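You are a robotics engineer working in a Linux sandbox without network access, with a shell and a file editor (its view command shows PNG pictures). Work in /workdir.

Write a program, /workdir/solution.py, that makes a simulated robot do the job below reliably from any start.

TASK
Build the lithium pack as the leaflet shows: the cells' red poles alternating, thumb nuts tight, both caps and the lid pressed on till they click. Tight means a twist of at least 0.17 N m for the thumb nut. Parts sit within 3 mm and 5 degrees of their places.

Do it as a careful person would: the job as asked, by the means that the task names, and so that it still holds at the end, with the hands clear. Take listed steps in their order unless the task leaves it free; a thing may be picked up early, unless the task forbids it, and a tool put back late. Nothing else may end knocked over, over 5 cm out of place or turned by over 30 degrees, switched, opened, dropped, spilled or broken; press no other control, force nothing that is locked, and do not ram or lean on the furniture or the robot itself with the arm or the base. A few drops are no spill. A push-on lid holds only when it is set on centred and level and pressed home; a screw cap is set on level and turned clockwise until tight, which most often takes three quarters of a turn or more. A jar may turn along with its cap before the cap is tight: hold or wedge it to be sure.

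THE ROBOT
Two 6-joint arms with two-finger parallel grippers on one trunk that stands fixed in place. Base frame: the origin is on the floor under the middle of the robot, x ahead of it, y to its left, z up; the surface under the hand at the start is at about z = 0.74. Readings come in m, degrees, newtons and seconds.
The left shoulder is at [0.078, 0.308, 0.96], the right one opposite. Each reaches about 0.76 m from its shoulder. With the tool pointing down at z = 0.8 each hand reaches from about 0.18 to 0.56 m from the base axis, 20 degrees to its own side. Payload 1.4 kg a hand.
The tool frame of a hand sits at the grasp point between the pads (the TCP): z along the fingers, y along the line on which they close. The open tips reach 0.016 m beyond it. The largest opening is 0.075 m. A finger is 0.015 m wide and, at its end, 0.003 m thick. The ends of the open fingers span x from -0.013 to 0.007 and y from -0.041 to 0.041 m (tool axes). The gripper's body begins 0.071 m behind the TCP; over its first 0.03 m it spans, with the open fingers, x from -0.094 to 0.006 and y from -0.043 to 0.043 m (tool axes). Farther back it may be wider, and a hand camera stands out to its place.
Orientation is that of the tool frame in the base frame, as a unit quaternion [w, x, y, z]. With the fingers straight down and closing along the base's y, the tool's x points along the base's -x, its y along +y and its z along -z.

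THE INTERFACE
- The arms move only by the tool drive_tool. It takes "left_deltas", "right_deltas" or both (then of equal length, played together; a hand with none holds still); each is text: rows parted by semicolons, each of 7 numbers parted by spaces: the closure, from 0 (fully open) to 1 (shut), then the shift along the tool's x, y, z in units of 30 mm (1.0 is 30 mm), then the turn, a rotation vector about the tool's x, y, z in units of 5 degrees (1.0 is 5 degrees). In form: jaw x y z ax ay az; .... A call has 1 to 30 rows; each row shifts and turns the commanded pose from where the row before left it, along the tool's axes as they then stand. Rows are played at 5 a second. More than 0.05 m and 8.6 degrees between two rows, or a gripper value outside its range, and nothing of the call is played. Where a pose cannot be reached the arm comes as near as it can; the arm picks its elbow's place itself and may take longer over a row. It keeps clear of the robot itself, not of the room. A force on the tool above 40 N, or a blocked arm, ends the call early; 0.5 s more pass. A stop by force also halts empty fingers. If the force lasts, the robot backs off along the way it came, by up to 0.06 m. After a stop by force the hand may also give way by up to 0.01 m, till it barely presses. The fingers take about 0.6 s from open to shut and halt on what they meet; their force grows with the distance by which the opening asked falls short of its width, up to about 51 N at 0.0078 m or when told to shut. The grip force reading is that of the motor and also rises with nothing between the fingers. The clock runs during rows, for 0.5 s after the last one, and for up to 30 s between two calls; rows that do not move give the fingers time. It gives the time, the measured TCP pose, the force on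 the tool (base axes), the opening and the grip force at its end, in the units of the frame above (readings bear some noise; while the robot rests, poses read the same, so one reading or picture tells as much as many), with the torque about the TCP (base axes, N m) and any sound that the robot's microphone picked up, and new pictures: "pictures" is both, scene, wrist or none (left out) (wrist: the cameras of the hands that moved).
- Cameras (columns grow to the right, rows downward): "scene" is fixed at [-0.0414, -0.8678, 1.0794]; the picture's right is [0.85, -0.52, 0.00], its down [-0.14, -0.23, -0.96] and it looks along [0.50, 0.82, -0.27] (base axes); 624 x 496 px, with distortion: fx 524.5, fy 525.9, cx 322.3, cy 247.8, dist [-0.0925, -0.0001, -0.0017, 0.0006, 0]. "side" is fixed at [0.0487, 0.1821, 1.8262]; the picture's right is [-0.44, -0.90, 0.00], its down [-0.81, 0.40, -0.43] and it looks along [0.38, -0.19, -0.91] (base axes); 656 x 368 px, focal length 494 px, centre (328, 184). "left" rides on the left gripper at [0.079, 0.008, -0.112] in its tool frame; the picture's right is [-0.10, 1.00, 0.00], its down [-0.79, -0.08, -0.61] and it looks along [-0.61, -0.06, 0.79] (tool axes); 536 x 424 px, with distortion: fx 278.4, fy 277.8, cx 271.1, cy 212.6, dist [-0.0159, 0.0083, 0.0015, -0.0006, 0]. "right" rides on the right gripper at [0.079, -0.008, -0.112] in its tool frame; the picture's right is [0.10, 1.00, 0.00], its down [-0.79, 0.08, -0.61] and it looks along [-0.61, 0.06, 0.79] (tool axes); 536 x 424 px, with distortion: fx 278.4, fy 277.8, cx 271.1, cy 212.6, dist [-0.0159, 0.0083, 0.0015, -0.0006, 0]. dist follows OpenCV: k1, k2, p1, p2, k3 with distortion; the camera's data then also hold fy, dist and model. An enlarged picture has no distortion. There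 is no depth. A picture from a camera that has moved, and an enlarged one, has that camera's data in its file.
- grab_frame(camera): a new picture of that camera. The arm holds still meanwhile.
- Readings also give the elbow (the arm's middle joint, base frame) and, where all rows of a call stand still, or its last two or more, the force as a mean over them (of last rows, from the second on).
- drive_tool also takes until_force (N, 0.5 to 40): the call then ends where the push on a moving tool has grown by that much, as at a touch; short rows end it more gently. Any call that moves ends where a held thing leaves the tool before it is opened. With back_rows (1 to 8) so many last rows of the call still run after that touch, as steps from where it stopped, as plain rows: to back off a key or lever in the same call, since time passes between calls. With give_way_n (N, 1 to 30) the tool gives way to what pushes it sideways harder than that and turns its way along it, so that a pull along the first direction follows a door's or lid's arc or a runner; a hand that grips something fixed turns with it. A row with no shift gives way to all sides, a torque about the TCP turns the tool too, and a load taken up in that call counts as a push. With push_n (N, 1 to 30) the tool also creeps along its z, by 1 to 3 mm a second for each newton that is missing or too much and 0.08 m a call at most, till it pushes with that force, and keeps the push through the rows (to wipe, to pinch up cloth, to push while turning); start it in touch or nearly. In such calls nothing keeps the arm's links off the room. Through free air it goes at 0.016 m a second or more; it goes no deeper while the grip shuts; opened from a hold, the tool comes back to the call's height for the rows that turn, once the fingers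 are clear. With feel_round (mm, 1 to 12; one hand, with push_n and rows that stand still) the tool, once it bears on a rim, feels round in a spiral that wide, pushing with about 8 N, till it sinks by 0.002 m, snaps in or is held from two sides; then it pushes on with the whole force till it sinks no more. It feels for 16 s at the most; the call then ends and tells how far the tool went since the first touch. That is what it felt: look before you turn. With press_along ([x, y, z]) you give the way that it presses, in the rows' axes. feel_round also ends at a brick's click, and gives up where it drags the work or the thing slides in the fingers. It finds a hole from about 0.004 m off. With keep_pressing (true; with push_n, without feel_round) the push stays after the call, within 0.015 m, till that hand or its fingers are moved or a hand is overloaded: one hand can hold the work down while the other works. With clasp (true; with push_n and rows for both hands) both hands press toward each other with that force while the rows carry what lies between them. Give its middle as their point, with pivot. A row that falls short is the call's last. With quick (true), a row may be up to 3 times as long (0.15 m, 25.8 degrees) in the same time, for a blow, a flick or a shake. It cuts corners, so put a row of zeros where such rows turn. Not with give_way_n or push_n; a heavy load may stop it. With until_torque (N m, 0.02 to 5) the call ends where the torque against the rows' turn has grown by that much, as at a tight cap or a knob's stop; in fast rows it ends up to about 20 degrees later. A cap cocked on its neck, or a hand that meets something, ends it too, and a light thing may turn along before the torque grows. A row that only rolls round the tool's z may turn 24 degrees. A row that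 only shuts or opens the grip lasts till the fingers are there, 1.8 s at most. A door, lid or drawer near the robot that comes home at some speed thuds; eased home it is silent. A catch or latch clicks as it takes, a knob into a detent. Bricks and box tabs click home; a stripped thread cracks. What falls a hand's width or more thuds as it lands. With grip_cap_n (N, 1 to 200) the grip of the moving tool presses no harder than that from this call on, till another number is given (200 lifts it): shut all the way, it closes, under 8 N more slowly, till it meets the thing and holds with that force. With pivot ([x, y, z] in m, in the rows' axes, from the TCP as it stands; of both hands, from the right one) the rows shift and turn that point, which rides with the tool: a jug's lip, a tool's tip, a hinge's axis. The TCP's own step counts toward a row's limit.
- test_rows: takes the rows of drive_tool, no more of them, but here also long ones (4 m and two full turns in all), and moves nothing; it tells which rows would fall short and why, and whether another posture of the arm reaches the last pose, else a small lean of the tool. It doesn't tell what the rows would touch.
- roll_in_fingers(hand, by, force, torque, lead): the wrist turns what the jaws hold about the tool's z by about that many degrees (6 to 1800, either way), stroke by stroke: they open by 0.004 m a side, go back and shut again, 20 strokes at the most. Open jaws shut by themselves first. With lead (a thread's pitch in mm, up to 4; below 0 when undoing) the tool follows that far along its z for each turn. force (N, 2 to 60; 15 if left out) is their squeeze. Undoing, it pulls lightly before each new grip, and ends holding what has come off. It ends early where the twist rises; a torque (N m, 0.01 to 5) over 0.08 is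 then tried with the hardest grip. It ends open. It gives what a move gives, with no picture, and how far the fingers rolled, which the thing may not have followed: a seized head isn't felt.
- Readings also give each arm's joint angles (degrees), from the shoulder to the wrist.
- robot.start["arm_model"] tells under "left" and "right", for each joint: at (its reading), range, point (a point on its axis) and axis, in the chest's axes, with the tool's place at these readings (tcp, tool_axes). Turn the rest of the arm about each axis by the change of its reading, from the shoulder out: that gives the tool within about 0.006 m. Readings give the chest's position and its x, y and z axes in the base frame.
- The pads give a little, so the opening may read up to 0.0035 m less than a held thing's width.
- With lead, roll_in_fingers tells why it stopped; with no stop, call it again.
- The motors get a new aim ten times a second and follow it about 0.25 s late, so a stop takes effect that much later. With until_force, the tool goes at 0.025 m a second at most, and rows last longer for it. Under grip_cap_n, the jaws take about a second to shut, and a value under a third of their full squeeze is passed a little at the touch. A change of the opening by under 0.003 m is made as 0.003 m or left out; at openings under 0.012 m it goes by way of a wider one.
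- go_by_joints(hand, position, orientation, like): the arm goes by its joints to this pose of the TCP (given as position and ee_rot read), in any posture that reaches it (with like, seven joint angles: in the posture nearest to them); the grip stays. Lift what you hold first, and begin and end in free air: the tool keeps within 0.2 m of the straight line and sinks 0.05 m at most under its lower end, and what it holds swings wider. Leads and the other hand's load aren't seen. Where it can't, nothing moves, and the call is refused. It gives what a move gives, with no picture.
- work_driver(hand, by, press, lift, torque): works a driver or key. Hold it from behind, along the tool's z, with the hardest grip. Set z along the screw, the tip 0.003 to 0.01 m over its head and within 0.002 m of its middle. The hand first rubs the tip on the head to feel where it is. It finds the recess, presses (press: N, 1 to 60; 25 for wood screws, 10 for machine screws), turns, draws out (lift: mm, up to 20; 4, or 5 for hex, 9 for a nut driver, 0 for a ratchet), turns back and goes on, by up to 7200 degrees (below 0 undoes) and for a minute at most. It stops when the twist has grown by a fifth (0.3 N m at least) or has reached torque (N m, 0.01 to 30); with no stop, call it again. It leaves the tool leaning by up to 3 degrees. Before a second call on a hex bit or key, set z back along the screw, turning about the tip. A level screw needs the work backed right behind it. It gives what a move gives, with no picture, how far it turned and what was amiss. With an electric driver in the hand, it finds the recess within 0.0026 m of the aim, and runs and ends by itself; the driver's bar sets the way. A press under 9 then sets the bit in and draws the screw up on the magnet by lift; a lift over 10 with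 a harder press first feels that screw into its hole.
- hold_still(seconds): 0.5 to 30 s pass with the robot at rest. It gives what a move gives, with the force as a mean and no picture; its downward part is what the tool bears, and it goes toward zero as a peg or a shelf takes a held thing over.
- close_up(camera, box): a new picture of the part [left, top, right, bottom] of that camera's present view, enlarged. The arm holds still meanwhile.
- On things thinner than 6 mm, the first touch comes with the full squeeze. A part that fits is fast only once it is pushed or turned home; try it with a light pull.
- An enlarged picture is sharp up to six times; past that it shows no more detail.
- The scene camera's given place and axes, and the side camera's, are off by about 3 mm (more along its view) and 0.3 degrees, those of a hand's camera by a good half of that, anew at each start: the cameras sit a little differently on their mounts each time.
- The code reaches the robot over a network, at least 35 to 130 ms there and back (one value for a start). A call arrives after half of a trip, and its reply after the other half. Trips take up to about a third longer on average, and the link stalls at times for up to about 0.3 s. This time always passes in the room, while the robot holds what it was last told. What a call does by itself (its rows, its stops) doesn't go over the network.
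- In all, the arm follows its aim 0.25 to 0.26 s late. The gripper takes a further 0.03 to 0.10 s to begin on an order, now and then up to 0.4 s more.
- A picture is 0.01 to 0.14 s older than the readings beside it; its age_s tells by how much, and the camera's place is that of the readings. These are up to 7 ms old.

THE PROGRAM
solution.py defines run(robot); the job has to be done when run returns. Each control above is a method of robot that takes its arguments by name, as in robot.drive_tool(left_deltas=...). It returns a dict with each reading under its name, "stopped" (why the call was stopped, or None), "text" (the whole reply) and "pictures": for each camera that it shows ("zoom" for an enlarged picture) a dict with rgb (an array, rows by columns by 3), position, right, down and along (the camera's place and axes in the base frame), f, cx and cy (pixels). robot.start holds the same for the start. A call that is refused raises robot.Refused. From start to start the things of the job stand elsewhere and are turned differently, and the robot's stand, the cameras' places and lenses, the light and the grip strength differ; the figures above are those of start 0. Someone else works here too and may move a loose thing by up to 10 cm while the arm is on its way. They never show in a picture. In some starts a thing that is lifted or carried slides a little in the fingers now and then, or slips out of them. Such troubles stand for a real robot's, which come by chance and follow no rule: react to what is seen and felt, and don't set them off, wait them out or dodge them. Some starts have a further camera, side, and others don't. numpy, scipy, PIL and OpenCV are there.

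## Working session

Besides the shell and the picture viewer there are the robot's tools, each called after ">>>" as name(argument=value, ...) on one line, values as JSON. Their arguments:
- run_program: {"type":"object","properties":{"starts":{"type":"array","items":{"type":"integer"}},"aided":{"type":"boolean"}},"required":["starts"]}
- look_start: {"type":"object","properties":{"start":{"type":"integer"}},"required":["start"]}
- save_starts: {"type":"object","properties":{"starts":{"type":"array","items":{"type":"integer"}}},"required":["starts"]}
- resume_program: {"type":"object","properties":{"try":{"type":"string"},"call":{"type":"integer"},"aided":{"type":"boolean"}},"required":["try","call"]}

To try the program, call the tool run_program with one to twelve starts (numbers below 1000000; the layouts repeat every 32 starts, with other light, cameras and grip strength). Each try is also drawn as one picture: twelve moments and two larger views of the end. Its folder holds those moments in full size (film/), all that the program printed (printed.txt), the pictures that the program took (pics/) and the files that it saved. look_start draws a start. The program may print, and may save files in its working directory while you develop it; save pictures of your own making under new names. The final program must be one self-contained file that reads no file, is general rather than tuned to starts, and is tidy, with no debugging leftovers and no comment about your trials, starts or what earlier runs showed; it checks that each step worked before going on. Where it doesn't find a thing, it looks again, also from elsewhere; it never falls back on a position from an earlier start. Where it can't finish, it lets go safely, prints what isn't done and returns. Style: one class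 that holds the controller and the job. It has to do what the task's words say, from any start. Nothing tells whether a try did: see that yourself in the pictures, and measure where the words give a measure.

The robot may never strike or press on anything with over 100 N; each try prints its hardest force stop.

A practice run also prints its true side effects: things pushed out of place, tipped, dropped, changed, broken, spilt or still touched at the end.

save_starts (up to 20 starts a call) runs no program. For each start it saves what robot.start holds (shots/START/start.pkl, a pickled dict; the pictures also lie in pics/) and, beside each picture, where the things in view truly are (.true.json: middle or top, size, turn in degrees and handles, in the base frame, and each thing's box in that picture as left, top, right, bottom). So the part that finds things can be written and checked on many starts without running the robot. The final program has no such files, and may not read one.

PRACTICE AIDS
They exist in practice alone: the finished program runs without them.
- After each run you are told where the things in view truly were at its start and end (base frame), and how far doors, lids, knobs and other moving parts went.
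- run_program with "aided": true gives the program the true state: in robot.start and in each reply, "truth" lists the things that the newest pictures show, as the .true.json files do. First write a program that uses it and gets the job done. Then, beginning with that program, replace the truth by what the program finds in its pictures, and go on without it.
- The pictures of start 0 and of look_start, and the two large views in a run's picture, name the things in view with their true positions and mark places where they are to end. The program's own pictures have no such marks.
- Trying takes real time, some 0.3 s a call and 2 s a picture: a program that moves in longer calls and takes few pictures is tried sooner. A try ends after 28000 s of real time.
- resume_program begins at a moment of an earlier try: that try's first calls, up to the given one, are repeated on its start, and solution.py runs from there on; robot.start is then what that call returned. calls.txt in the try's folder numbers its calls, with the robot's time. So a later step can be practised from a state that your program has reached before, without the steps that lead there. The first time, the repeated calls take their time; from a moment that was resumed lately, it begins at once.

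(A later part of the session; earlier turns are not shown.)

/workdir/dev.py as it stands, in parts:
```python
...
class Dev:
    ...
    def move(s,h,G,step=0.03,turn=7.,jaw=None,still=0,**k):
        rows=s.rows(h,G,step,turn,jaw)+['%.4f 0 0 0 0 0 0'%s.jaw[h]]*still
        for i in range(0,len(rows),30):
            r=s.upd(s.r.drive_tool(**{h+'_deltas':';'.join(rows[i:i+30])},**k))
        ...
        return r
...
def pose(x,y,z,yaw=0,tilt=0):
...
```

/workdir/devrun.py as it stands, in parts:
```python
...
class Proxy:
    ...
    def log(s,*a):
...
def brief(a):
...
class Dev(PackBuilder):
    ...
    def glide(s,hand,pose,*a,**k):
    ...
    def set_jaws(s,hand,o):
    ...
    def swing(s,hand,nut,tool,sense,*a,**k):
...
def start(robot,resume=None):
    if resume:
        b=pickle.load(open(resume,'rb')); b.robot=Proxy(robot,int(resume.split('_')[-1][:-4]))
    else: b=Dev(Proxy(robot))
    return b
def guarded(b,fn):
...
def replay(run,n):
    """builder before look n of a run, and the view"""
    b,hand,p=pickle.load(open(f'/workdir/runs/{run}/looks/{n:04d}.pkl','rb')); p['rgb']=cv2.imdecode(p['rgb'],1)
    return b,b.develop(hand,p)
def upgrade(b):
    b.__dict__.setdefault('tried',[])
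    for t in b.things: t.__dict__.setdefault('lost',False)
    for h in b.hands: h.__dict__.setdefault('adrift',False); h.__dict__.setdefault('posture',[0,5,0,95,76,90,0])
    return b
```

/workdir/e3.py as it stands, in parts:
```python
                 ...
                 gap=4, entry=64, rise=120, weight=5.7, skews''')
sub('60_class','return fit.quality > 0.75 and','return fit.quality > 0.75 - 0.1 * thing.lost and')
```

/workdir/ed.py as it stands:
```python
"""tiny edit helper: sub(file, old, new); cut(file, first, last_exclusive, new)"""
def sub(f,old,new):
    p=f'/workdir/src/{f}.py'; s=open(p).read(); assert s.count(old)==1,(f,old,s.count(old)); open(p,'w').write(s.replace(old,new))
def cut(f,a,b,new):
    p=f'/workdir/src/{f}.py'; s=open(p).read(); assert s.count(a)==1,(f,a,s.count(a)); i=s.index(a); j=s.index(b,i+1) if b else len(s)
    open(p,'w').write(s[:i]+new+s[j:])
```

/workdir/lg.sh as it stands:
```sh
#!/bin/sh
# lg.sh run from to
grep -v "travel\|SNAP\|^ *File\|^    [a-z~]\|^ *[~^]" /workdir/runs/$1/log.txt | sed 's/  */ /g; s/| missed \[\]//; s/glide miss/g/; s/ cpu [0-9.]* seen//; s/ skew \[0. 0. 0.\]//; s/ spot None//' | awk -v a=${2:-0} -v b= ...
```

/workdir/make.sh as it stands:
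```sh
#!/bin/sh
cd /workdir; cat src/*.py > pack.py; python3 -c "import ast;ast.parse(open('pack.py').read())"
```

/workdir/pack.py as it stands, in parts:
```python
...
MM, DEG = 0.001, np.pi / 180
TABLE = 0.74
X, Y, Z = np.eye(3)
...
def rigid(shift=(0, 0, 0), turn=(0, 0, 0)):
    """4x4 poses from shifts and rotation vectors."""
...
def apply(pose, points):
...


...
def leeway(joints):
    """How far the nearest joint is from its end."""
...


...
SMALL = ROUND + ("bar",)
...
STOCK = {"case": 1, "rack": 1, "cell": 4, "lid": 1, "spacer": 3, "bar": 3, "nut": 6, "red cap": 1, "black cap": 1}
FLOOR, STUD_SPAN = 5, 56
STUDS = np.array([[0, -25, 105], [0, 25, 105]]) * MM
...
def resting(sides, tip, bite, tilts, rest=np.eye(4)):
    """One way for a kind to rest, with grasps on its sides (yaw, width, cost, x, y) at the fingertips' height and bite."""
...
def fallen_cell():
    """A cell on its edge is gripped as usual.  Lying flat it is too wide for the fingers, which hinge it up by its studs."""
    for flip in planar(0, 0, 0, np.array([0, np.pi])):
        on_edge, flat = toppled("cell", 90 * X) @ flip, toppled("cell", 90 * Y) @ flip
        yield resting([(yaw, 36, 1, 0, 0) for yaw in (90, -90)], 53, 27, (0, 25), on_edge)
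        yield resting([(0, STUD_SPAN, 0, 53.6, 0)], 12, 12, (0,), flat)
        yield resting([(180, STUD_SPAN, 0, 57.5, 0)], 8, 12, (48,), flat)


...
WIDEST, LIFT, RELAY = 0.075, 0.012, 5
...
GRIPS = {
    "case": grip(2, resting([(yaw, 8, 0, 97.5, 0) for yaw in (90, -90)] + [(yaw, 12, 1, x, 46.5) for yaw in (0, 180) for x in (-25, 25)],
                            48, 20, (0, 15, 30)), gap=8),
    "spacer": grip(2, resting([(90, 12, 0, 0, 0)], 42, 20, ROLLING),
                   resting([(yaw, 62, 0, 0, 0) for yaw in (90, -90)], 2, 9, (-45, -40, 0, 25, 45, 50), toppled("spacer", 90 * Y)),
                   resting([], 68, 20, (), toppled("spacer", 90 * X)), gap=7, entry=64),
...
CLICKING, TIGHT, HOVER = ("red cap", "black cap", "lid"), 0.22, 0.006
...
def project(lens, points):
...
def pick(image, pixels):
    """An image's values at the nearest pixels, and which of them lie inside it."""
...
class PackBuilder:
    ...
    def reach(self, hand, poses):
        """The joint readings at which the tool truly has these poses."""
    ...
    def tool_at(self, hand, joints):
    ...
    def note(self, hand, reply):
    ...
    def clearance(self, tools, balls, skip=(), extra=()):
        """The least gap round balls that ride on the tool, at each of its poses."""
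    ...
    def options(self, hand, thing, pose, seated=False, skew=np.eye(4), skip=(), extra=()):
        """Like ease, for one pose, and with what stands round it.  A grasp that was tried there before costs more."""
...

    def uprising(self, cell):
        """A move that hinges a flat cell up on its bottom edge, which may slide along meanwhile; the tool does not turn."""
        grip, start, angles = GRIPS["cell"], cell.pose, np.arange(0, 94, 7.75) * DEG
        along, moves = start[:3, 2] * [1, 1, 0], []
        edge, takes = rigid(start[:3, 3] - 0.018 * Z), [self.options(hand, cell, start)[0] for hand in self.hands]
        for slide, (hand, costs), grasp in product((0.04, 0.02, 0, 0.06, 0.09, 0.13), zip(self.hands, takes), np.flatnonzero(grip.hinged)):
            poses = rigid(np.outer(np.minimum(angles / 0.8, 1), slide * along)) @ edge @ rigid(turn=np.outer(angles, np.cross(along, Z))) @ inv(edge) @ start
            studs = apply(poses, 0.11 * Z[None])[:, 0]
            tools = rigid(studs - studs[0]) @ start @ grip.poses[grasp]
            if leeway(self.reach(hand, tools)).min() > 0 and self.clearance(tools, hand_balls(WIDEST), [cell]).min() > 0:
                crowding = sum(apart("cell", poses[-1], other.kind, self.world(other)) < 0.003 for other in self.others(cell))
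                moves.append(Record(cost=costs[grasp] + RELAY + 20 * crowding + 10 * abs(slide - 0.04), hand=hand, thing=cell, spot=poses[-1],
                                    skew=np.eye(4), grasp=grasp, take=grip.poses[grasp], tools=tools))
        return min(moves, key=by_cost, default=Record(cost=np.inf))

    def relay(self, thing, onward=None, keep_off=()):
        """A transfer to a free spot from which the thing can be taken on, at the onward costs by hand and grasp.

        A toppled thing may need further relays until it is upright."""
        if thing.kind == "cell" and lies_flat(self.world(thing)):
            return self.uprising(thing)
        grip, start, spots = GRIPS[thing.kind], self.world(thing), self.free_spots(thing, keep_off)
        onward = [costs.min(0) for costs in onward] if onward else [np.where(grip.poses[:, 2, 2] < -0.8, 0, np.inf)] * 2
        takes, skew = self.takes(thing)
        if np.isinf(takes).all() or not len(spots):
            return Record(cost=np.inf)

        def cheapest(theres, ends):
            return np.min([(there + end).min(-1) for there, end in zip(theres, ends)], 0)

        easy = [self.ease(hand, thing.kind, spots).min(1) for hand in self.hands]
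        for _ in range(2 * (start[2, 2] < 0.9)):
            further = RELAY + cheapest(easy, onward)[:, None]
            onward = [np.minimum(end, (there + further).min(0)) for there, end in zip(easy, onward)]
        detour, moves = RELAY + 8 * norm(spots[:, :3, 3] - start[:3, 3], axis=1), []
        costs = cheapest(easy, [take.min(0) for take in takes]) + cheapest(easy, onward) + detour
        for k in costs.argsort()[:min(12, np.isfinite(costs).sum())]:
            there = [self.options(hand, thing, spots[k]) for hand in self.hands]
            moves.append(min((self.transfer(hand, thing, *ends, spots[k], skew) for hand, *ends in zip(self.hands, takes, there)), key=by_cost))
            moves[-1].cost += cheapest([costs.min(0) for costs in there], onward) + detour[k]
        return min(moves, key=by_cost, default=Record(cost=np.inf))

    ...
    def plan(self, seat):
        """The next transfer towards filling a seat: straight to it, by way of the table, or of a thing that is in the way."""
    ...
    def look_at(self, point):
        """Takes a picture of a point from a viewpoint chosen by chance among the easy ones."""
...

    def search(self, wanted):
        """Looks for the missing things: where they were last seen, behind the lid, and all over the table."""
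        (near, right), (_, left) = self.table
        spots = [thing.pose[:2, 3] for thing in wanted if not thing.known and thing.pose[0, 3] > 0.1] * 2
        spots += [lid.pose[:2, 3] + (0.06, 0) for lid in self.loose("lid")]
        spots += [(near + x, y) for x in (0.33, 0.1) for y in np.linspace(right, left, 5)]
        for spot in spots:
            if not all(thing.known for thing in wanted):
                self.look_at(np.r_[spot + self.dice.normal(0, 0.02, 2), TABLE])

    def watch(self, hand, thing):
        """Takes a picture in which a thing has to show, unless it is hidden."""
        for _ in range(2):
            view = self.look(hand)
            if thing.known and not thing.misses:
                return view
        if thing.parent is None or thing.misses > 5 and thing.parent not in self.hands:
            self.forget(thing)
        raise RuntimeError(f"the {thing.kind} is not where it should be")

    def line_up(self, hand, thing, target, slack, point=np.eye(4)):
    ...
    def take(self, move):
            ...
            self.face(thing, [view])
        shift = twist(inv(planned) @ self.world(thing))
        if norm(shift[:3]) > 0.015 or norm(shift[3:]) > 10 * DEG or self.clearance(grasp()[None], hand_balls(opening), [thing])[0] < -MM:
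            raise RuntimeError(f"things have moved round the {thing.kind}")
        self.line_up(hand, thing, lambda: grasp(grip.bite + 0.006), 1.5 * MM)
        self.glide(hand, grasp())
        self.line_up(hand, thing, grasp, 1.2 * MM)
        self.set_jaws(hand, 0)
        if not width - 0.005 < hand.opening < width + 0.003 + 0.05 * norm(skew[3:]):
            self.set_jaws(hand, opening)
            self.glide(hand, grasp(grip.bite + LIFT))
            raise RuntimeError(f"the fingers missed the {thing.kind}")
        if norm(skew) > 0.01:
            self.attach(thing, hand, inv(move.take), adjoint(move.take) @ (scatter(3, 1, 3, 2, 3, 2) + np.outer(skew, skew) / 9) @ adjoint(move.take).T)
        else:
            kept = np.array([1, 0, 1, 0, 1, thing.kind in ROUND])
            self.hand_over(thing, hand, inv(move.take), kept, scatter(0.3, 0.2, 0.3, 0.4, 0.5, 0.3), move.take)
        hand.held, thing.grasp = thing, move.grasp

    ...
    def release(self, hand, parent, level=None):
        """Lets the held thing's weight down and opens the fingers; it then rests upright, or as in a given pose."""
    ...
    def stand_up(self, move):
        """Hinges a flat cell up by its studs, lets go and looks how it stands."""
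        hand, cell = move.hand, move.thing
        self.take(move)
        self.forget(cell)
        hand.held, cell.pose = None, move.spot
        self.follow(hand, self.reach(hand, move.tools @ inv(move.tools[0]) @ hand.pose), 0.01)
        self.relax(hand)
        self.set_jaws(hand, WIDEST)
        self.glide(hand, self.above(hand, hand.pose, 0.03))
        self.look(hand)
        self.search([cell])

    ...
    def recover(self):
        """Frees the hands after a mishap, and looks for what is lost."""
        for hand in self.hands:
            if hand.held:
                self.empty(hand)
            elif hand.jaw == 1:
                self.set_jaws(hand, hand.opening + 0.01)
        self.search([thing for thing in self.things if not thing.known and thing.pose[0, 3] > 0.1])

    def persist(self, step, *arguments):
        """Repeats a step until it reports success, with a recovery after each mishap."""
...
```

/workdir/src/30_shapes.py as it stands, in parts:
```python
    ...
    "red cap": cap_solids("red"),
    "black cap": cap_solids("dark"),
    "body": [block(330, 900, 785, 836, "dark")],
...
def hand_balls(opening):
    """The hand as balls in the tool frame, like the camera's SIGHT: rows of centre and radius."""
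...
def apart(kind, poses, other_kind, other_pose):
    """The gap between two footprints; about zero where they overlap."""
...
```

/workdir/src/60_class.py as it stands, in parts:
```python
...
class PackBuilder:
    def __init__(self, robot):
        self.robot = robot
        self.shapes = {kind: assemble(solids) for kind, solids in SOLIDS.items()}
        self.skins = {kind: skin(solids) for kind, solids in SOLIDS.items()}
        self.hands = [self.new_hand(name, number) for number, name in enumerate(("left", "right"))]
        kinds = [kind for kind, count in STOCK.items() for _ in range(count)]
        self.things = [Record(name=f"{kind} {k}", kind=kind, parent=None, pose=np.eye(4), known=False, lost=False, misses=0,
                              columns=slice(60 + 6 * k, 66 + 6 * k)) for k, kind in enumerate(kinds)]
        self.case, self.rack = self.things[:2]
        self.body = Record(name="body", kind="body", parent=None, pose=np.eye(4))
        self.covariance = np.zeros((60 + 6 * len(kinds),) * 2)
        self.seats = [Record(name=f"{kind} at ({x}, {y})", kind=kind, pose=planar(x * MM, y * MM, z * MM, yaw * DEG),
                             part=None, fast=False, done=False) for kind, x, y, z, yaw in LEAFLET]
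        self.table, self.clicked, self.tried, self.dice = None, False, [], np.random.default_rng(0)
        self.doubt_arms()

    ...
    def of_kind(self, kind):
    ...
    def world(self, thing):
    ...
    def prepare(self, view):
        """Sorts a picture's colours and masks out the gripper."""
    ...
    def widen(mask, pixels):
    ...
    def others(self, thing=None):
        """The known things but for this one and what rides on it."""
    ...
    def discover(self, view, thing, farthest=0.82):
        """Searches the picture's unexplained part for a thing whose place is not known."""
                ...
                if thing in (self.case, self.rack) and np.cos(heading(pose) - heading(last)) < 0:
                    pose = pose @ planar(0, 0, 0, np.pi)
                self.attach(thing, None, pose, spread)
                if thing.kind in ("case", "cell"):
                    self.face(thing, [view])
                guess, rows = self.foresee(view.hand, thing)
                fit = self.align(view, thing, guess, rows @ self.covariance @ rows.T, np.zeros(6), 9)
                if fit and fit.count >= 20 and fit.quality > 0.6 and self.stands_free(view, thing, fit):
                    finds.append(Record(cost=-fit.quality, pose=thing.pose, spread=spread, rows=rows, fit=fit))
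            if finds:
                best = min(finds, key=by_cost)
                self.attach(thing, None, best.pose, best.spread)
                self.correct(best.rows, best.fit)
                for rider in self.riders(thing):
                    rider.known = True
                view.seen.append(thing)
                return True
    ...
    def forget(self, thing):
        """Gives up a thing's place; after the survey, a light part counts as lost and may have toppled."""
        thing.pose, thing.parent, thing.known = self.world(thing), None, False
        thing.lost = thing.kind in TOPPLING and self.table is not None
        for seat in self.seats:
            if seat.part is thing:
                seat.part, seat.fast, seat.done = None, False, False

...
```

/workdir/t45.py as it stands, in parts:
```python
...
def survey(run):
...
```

View /workdir/tmp/a.png

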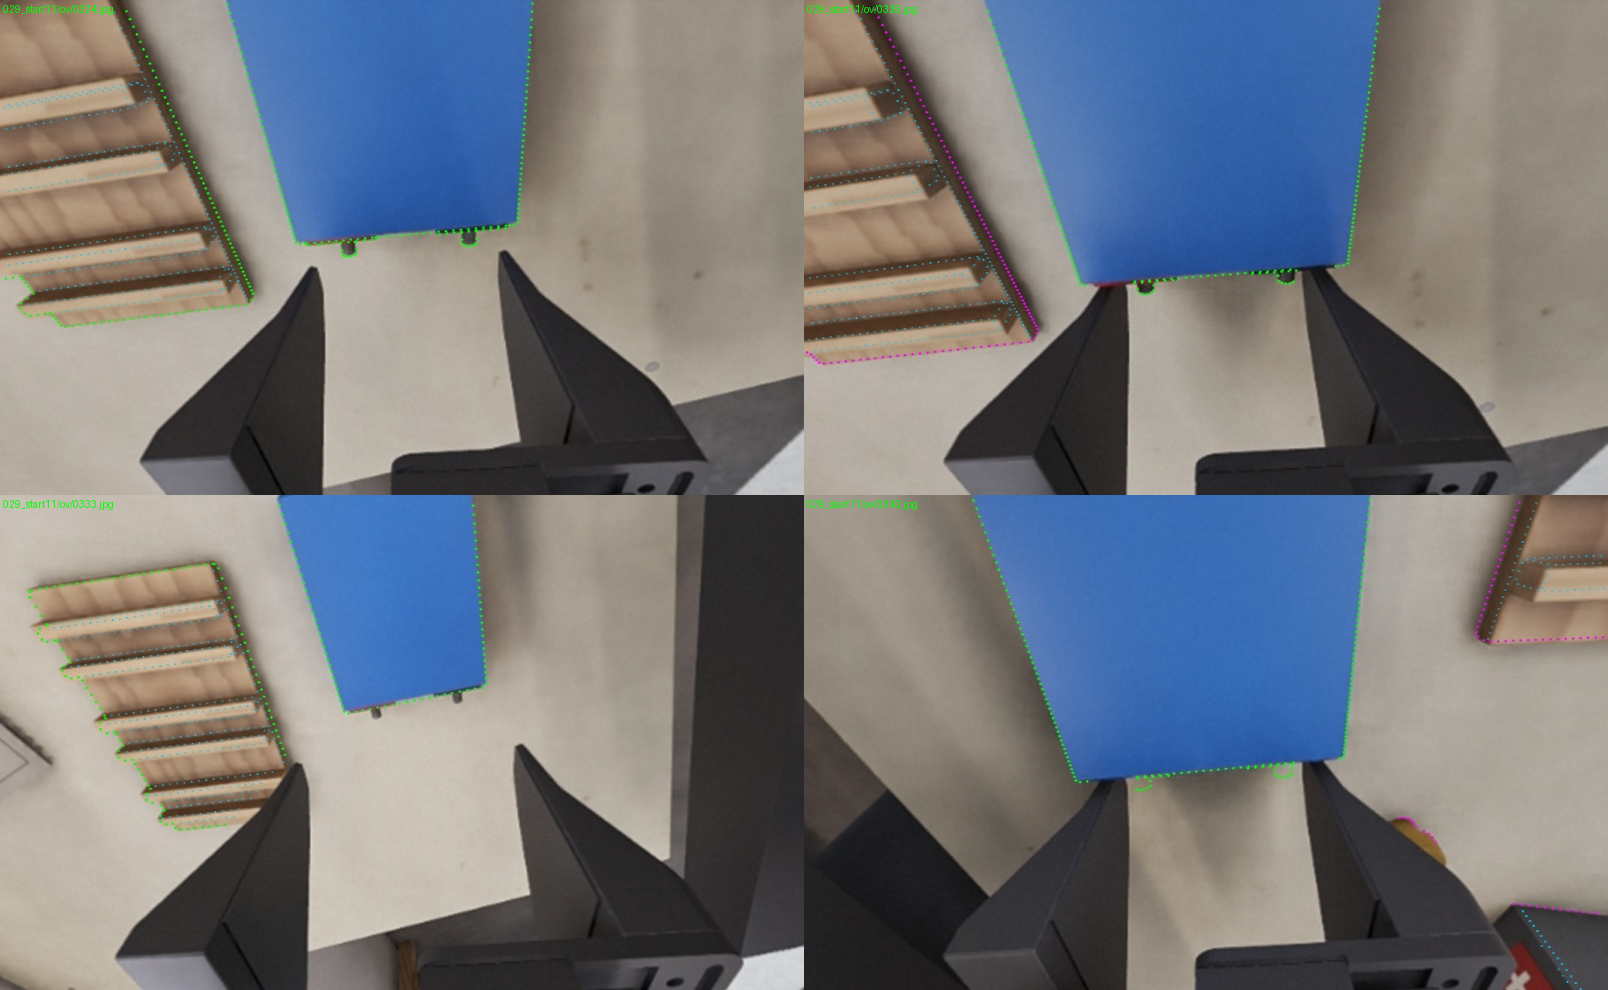

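```bash
cd /workdir; cat > e4.py <<'EOF'
from ed import *
sub('35_job','FLOOR, STUD_SPAN = 5, 56','FLOOR, STUD_SPAN = 5, 61')
sub('35_job','''        yield resting([(0, STUD_SPAN, 0, 53.6, 0)], 12, 12, (0,), flat)
''','''        yield resting([(0, STUD_SPAN, 0, 56.5, 0)], 9, 12, (0, -20, -35), flat)
''')
cut('75_plan','    def uprising(self, cell):','    def relay(','''    def uprising(self, cell):
        """A move that hinges a flat cell up on its bottom edge, which may slide along.  The tool turns with it as far as it can."""
        grip, start, angles = GRIPS["cell"], cell.pose, np.linspace(0, 86, 12) * DEG
        along, moves = start[:3, 2] * [1, 1, 0], []
        edge, turns = rigid(start[:3, 3] - 0.018 * Z), np.outer(angles, np.cross(along, Z))
        for hand, slide in product(self.hands, (0, 0.02, 0.04, 0.06, 0.09, 0.13)):
            poses = rigid(np.outer(np.minimum(angles / 0.8, 1), slide * along)) @ edge @ rigid(turn=turns) @ inv(edge) @ start
            crowding = sum(apart("cell", poses[-1], other.kind, self.world(other)) < 0.003 for other in self.others(cell))
            studs, costs = apply(poses, 0.11 * Z[None])[:, 0], self.options(hand, cell, start)[0]
            for grasp, share in product(np.flatnonzero(np.isfinite(costs)), (1, 0.85, 0.7, 0.55)):
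                tools = rigid(studs, share * turns) @ rigid(-studs[0]) @ start @ grip.poses[grasp]
                if leeway(self.reach(hand, tools)).min() > 0 and self.clearance(tools, hand_balls(WIDEST), [cell]).min() > 0:
                    moves.append(Record(cost=costs[grasp] + RELAY + 20 * (crowding + 1 - share + abs(slide - 0.02)), hand=hand, thing=cell,
                                        spot=poses[-1], skew=np.eye(4), grasp=grasp, take=grip.poses[grasp], tools=tools))
        return min(moves, key=by_cost, default=Record(cost=np.inf))

''')
sub('80_job','''        if not width - 0.005 < hand.opening < width + 0.003 + 0.05 * norm(skew[3:]):
            self.set_jaws(hand, opening)
            self.glide(hand, grasp(grip.bite + LIFT))
''','''        if abs(hand.opening + MM - width) > 0.004 + 0.005 * grip.hinged[move.grasp] + 0.03 * norm(skew[3:]):
            self.set_jaws(hand, max(opening, hand.opening + 0.008))
            self.glide(hand, grasp(grip.bite + LIFT))
            if not thing.parent:
                self.forget(thing)
''')
sub('60_class','finds.append(Record(cost=-fit.quality,','finds.append(Record(cost=fit.count * (0.6 - fit.quality),')
sub('60_class','''        thing.pose, thing.parent, thing.known = self.world(thing), None, False
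''','''        thing.pose, thing.parent, thing.known = self.world(thing), None, False
        if not thing.lost:
            thing.trace = thing.pose[:2, 3]
''')
sub('60_class','known=False, lost=False, misses=0,','known=False, lost=False, trace=None, misses=0,')
cut('80_job','    def search(self, wanted):','    def watch(','''    def search(self, wanted):
        """Looks for missing things wherever they are likeliest: near their last trace, and where no picture has shown the table."""
        spots = np.stack(np.meshgrid(np.arange(self.table[0, 0] - 0.02, 0.7, 0.02), np.arange(-0.7, 0.7, 0.02), TABLE), -1)[:, :, 0]
        odds = 0.2 + (abs(spots[..., 1] - self.table[:, 1].mean()) < np.ptp(self.table[:, 1]) / 2 + 0.05)
        for trace in [thing.trace for thing in wanted if not thing.known and thing.trace is not None]:
            odds += 100 * np.exp(-norm(spots[..., :2] - trace, axis=2) / 0.06)
        for _ in range(20):
            if all(thing.known for thing in wanted):
                return
            point = spots.reshape(-1, 3)[cv2.GaussianBlur(odds, (0, 0), 1.5).argmax()]
            view = self.look_at(point)
            odds *= np.where(norm(spots - point, axis=2) < 0.05, 0.6, 1)
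            if view:
                seen = apply(inv(view.hand.camera), spots)
                hidden, inside = pick(self.widen(self.hidden(view, None, False), 8), project(view.lens, seen))
                odds *= np.where(inside & ~hidden & (norm(seen, axis=2) < 0.45), 0.2, 1)
        for thing in wanted:
            thing.trace = None

''')
sub('80_job','if not thing.known and thing.pose[0, 3] > 0.1])','if not thing.known and thing.trace is not None])')
sub('80_job','''        self.forget(cell)
        hand.held, cell.pose = None, move.spot
''','''        self.forget(cell)
        hand.held, cell.trace = None, move.spot[:2, 3]
''')
EOF
python3 e4.py; ./make.sh; sed -i "s/    for t in b.things: t.__dict__.setdefault('lost',False)/    for t in b.things: t.__dict__.setdefault('lost',False); t.__dict__.setdefault('trace',None)/; s/b=pickle.load(open(resume,'rb')); b.robot/b=upgrade(pickle.load(open(resume,'rb'))); b.robot/; s/    return b,b.develop(hand,p)/    return upgrade(b),b.develop(hand,p)/" devrun.py; cat t39.py | head -30; python3 - <<'EOF'
from t45 import *
np.set_printoptions(precision=3)
for n in (269,270,332,333,343):
    b,v=replay('029_start11',n); t=b.things[5]; t.lost=True; t.known=False; b.things[20].lost=False; b.prepare(v); 
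    orig=b.align
    def al(view,thing,*a):
        f=orig(view,thing,*a); print('   ',np.round(thing.pose[:3,2],1),None if f is None else (int(f.count),round(float(f.quality),2))); return f
    b.align=al
    print(n,b.discover(v,t),t.pose[:3,2])
t0=time.time(); m=b.plan(b.seats[6]); print(time.time()-t0, devrun.brief(m) if m else None)
EOF
```

```text
from devrun import *
ims=[]
for run,n,name in (('024_start1',374,'nut 13'),('024_start1',378,'nut 13'),('024_start6',853,'nut 18'),('024_start4',408,'bar 10')):
    b,v=replay(run,n); upgrade(b); t=[t for t in b.things if t.name==name][0]; b.forget(t)
    al=b.align
    def align(view,thing,*a):
        f=al(view,thing,*a)
        if f and thing is t: print('   ',(view.hand.camera@f.pose)[:3,3]/MM,'axis',(view.hand.camera@f.pose)[:3,2].round(2).tolist(),f.count,'%.2f %.2f'%(f.quality,f.weakest))
        return f
    b.align=align; t0=time.time(); b.study(v); print(run,n,t.known,t.pose[:3,3]/MM,t.pose[:3,2].round(2).tolist(),'%.1f s'%(time.time()-t0))
    p=project(v.lens,apply(b.foresee(v.hand,t)[0],np.zeros((1,3))))[0].astype(int); o=overlay(b,v,3)
    o=np.pad(o,((200,200),(200,200),(0,0))); ims.append(o[p[1]*3+50:p[1]*3+350,p[0]*3+50:p[0]*3+350])
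cv2.imwrite('tmp/a.png',np.hstack(ims)[...,::-1])
for n in (69,71,77,83,89):
    b,v=replay('024_start4',n); upgrade(b); h=v.hand; t=h.held
    if n>69: t.pose=last
    b.study(v); last=t.pose; print(n,t in v.seen,twist(t.pose@inv(b.turn_of(t))@inv(inv(rigid((0,0,0.052))@planar(0,0,0,90*DEG)@rigid(turn=-10*DEG*Y)@DOWN@rigid(-0.006*Z))))/U)
    [0. 0. 1.] (207, 0.14)
    [-0.3  1.   0. ] (67, 0.19)
    [ 0.3 -1.   0. ] (162, 0.1)
    [0.3 1.  0. ] (56, 1.0)
    [-0.3 -1.   0. ] (207, 0.5)
    [-1.   0.2  0. ] (149, 0.39)
    [ 1.  -0.2  0. ] (138, 0.38)
    [0.3 0.9 0. ] (56, 1.0)
    [-0.3 -0.9  0. ] (204, 0.48)
269 True [ 0.293  0.956 -0.   ]
    [0. 0. 1.] (375, 0.17)
    [ 1.  -0.2  0. ] (167, 0.45)
    [-1.   0.2  0. ] (310, 0.33)
    [0.2 1.  0. ] (127, 1.0)
    [-0.2 -1.   0. ] (358, 0.47)
    [-0.4  0.9  0. ] (156, 0.11)
    [ 0.4 -0.9  0. ] (327, 0.06)
    [0.3 0.9 0. ] (127, 1.0)
    [-0.3 -0.9  0. ] (354, 0.47)
270 True [ 0.291  0.957 -0.001]
    [-0.1 -1.   0. ] (76, 0.88)
    [0.1 1.  0. ] (117, 0.82)
    [-0.1 -1.   0. ] (82, 0.35)
    [0.1 1.  0. ] (103, 0.27)
    [0.1 1.  0. ] (116, 0.83)
    [-0.1 -1.   0. ] (76, 0.88)
332 True [0.178 0.984 0.   ]
    [-0.6  0.8  0. ] (125, 0.08)
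    [ 0.6 -0.8  0. ] (163, 0.04)
    [-0.1 -1.   0. ] (76, 0.88)
    [0.1 1.  0. ] (118, 0.87)
    [ 0.2 -1.   0. ] (92, 0.14)
    [-0.2  1.   0. ] (106, 0.14)
    [0.1 1.  0. ] (124, 0.83)
    [-0.1 -1.   0. ] (76, 0.88)
333 True [ 0.178  0.984 -0.   ]
    [-0.4 -0.9  0. ] (110, 0.61)
    [0.4 0.9 0. ] (98, 0.68)
343 True [0.18  0.984 0.   ]
0.15157771110534668 [left cell 5 tilt -42 g75 cost 8.7 skew [0. 0. 0.] spot [0.276, 0.107]]
```

>>> resume_program(try="028_start11", call=264)

```text
start 11: the program ran to its end; ended at 388 s after 37 calls; force stops 0; side effects: pack cell0 is still touched; picture: runs/031_start11/film.png
truly, at the start (base frame, m): cell case middle [0.404, -0.115, 0.774], turned -116.0 degrees; lithium cell middle [0.198, 0.176, 0.798], turned 159.0 degrees; lithium cell middle [0.295, 0.229, 0.798], turned -17.0 degrees; lithium cell middle [0.399, 0.351, 0.798], turned -59.0 degrees; lithium cell middle [0.258, 0.072, 0.798], turned 135.0 degrees; air spacer middle [0.442, 0.258, 0.779], turned -101.0 degrees; air spacer middle [0.432, 0.204, 0.779], turned -101.0 degrees; air spacer middle [0.422, 0.15, 0.779], turned -101.0 degrees; bus bar middle [0.31, -0.413, 0.747], turned -177.0 degrees; bus bar middle [0.355, -0.562, 0.747], turned 67.0 degrees; bus bar middle [0.24, -0.546, 0.747], turned 105.0 degrees; thumb nut middle [0.348, 0.06, 0.752], turned -61.0 degrees; thumb nut middle [0.293, -0.617, 0.752], turned 25.0 degrees; thumb nut middle [0.398, -0.276, 0.752], turned 64.0 degrees; thumb nut middle [0.207, -0.192, 0.752], turned -143.0 degrees; thumb nut middle [0.228, -0.261, 0.752], turned -84.0 degrees
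truly, at the end (base frame, m): cell case middle [0.404, -0.115, 0.774], turned -116.0 degrees; lithium cell middle [0.316, 0.256, 0.8], turned 73.0 degrees; lithium cell middle [0.393, -0.136, 0.803], turned -116.0 degrees; lithium cell middle [0.436, -0.048, 0.803], turned -116.0 degrees; lithium cell middle [0.415, -0.092, 0.803], turned 64.0 degrees; air spacer middle [0.381, -0.16, 0.776], turned -116.0 degrees; bus bar middle [0.31, -0.413, 0.747], turned -177.0 degrees; bus bar middle [0.355, -0.562, 0.747], turned 67.0 degrees; bus bar middle [0.24, -0.546, 0.747], turned 105.0 degrees; thumb nut middle [0.348, 0.06, 0.752], turned -61.0 degrees; thumb nut middle [0.293, -0.617, 0.752], turned 25.0 degrees; thumb nut middle [0.398, -0.276, 0.752], turned 64.0 degrees; thumb nut middle [0.207, -0.192, 0.752], turned -143.0 degrees; thumb nut middle [0.228, -0.261, 0.752], turned -84.0 degrees; thumb nut middle [0.524, -0.383, 0.752], turned 58.0 degrees; red terminal cap middle [0.35, -0.345, 0.751], turned 3.0 degrees
```

```bash
cd /workdir; ./lg.sh 031_start11 264 400 170 | tail -32; ls -la tmp/a.png
```

```text
 264 348.2 empty right
 265 349.2 forget cell 5
 265 349.2 search 
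 265 349.2 look_at 
 266 350.4 jaws 75.0 -> 74.6 0.1
 266 350.4 anchor right
 270 356.0 forget cell 5
 270 356.0 look right cell5  
 270 356.0 take [left cell 5 tilt 55 g66 cost 7.8 spot [0.315, 0.257]]
 273 365.9 jaws 69.0 -> 68.8 0.0
 275 368.7 look left cell5 rack1  
 275 368.7 line_up left cell 5 0.0015
 276 370.1 g [-1.4 -0.3 0.3] [-0.3 0.2 0.1] F [ 0.3 -1.1 2.5] z 59.4
 277 370.1 look left cell5 rack1  
 278 371.7 g [-1.5 -1.8 0.2] [-0.1 0.2 0. ] F [-2.1 -0.8 2.1] z 26.2
 278 371.7 line_up left cell 5 0.0012
 279 372.5 g [-0.7 -1. -0.3] [-0. 0.1 -0.1] F [-2.5 -2.3 2.6] z 25.7
 280 373.2 g [ 0.5 -0.5 -0.5] [ 0. 0.1 -0.1] F [ 2.9 3.3 -2.4] z 25.5
 281 373.2 look left cell5 rack1  
 282 374.9 jaws 0.0 -> 54.8 53.1
 282 374.9 forget cell 5
 283 376.1 0 open 54.8 [ 2. 9.5 13.4] [ 3.2 10.3 16.1] [-1.4 0.3 -1.3]
 285 377.5 1 open 54.8 [ 5.7 17.3 29.1] [ 5.7 18.6 31.5] [ 5.3 1.2 -4.8]
 287 378.8 2 open 54.8 [ 8.4 23.4 42.5] [ 7.6 24.9 45.8] [ 1.1 1.3 -2.7]
 289 379.8 3 open 54.8 [ 9.7 27.5 55.4] [ 9. 29.4 58.7] [-2.5 -0.5 -3.1]
 291 380.9 4 open 54.8 [10.1 30.3 67. ] [ 9.9 32.4 70.1] [ 1.3 0.6 -6. ]
 293 382.0 5 open 54.8 [ 9.9 28. 76.8] [ 9.8 31.9 79.8] [ 4.2 0.3 -3.4]
 295 383.2 6 open 54.8 [ 5.8 14.1 85.5] [ 5.4 17.7 87.4] [ 3.7 -0.2 -1.1]
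 297 384.5 7 open 54.8 [ 0.9 -1.2 91.8] [ 0.8 2.6 93. ] [ 0.2 0.7 -1.5]
 299 385.8 8 open 54.8 [ -3.7 -16.6 95.8] [ -4. -13.1 96.4] [ 1.1 0.7 -3.3]
 300 386.9 9 open 54.8 [ -8.9 -32.2 97.5] [ -8.9 -29.1 97.5] [-1.3 0.3 0.1]
 301 388.1 10 open 54.8 [-14.2 -48.1 97.3] [-13.8 -45.1 96.4] [ 1.8 -4.6 0. ]
-rw-r--r-- 1 agent agent 1259481 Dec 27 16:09 tmp/a.png
```

```bash
cd /workdir; cat > chaos.py <<'EOF'
"""practice only: lets go of carried parts at random, to exercise the recovery; nuts are only started, not tightened"""
from devrun import *
import devrun
class GiveUp(Exception): pass
class Chaos(Dev):
    p={'spacer':0.45,'cell':0.45,'bar':0.45,'nut':0.4,'red cap':0.5,'black cap':0.5,'lid':0.8}
    dropping=False; dropped=False; barren=0
    def travel(s,hand,pose):
        s.dropping=bool(hand.held) and not s.dropped and s.luck.random()<s.p.get(hand.held.kind,0)*(1 if s.inserting else 0.3)
        try: return super().travel(hand,pose)
        finally: s.dropping=False
    def insert(s,move,seat):
        s.inserting=True
        try: return super().insert(move,seat)
        finally: s.inserting=False
    def drive(s,hand,steps,**o):
        if not s.dropping or len(steps)<3: return super().drive(hand,steps,**o)
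        s.dropping=False; s.dropped=True; k=int(s.luck.integers(1,len(steps)+1)); steps=list(steps)[:k+2]
        while len(steps)>28: super().drive(hand,steps[:20]); steps=steps[20:]; k-=20
        steps+=[np.zeros(6)]*(k+3-len(steps)); jaw=1-(hand.opening+0.012)/WIDEST
        rows=";".join(" ".join(f"{v:.5f}" for v in [1 if i<k else max(jaw,0),*(st/np.repeat([30*MM,5*DEG],3))]) for i,st in enumerate(steps))
        s.note(hand,s.robot.drive_tool(**{hand.name+'_deltas':rows})); hand.adrift=True; hand.wanted=hand.joints
        s.robot.log('DROP',hand.held.name,s.world(hand.held)[:3,3]/MM,'in case',(inv(s.case.pose)@s.world(hand.held))[:3,3]/MM)
        super().drive(hand,np.zeros((4,6)))
        raise RuntimeError('the held thing left the tool')
    def tighten(s,hand,seat):
        s.swing(hand,seat.part,s.tool_at(hand,hand.wanted),1,100,until_torque=TIGHT); s.release(hand,s.case); seat.fast=True
    def inspect(s,seat):
        super().inspect(seat)
        if seat.kind=='nut' and seat.part: seat.done=seat.fast
    def search(s,wanted):
        super().search(wanted)
        for t in wanted:
            if t.known and t.parent is None and s.table is not None and t.kind in GRIPS and len(wanted)<8 and t.pose[2,2]<0.99 or t.known and t.parent is None and t.pose[2,3]>TABLE+0.045: s.robot.log('RESTS',t.name,t.pose[:3,3]/MM,'axis',t.pose[:3,2])
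    def fill(s,seat):
        if s.plan(seat) is None:
            s.barren+=1
            if s.barren>2: raise GiveUp()
        return super().fill(seat)
    def goal(s,seat):
        for o in s.seats:
            if o.kind=='cell' and o.part is None and seat.kind in SMALL: o.part=Record(pose=o.pose)
        return super().goal(seat)
    def build(s):
        s.luck=np.random.default_rng(int(os.getcwd().split('_start')[-1])+int(os.path.basename(os.getcwd())[:3])*1000); s.inserting=False
        s.survey(); s.search(s.things); s.persist(s.bring_case); s.persist(s.make_room); failed=[]
        for seat in s.seats:
            if seat.kind in SMALL and any(f.kind in('cell','bar') and f.kind!=seat.kind and abs(f.pose[0,3]-seat.pose[0,3])<0.03 for f in failed): continue
            s.barren=0; s.dropped=False
            try: s.persist(s.fill,seat)
            except (RuntimeError,GiveUp) as e:
                s.robot.log('GIVEUP',seat.name,e); failed.append(seat); print('gave up',seat.name)
                for t in s.of_kind(seat.kind):
                    if not t.known: s.things.remove(t); break
        s.persist(s.clear_hands)
def run(robot):
    b=Chaos(Proxy(robot)); guarded(b,b.build)
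EOF
cat > solution.py <<'EOF'
import sys; sys.path.insert(0,'/workdir')
import chaos
def run(robot): chaos.run(robot)
EOF
python3 -c "import chaos"; cat t2.py; time python3 t45.py 028_start{8..15} 024_start{0..7}
```

```text
from off import *
from multiprocessing import Pool
def one(path):
    k=number(path); b,views=load(path); t=time.time()
    try: b.make_out(views)
    except Exception as e:
        import traceback; return f'{k}: '+traceback.format_exc()[-400:]
    b.robot=None
    for v in views: v.shades=v.blocked=v.rgb=None
    pickle.dump((b,views),open(f'tmp/made{k}.pkl','wb'))
    return score(b,k)+f' t={time.time()-t:.0f}'
if __name__=='__main__':
    ps=[p for p in surveys() if len(sys.argv)<2 or str(number(p)) in sys.argv[1:]]
    with Pool(2) as pool:
        for r in pool.imap(one,ps): print(r,flush=True)
028_start8 spacer9:1
028_start9 spacer8:2 bar11:2 nut18:0
028_start10 cell5:2 nut17:2 nut18:2
028_start11 lid6:0 bar12:1 nut18:1 blackcap20:2
028_start12 cell4:2 lid6:2 nut18:2
028_start13 lid6:2 spacer9:2 redcap19:2
028_start14 cell5:2
028_start15 lid6:2
024_start0 cell4:2 blackcap20:2
024_start1 cell5:2 nut18:2
024_start2 lid6:0
024_start3 
024_start4 cell5:1
024_start5 lid6:1 nut16:2
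024_start6 cell4:2
024_start7 redcap19:2
real	1m41.144s
user	3m11.225s
sys	0m3.493s
```

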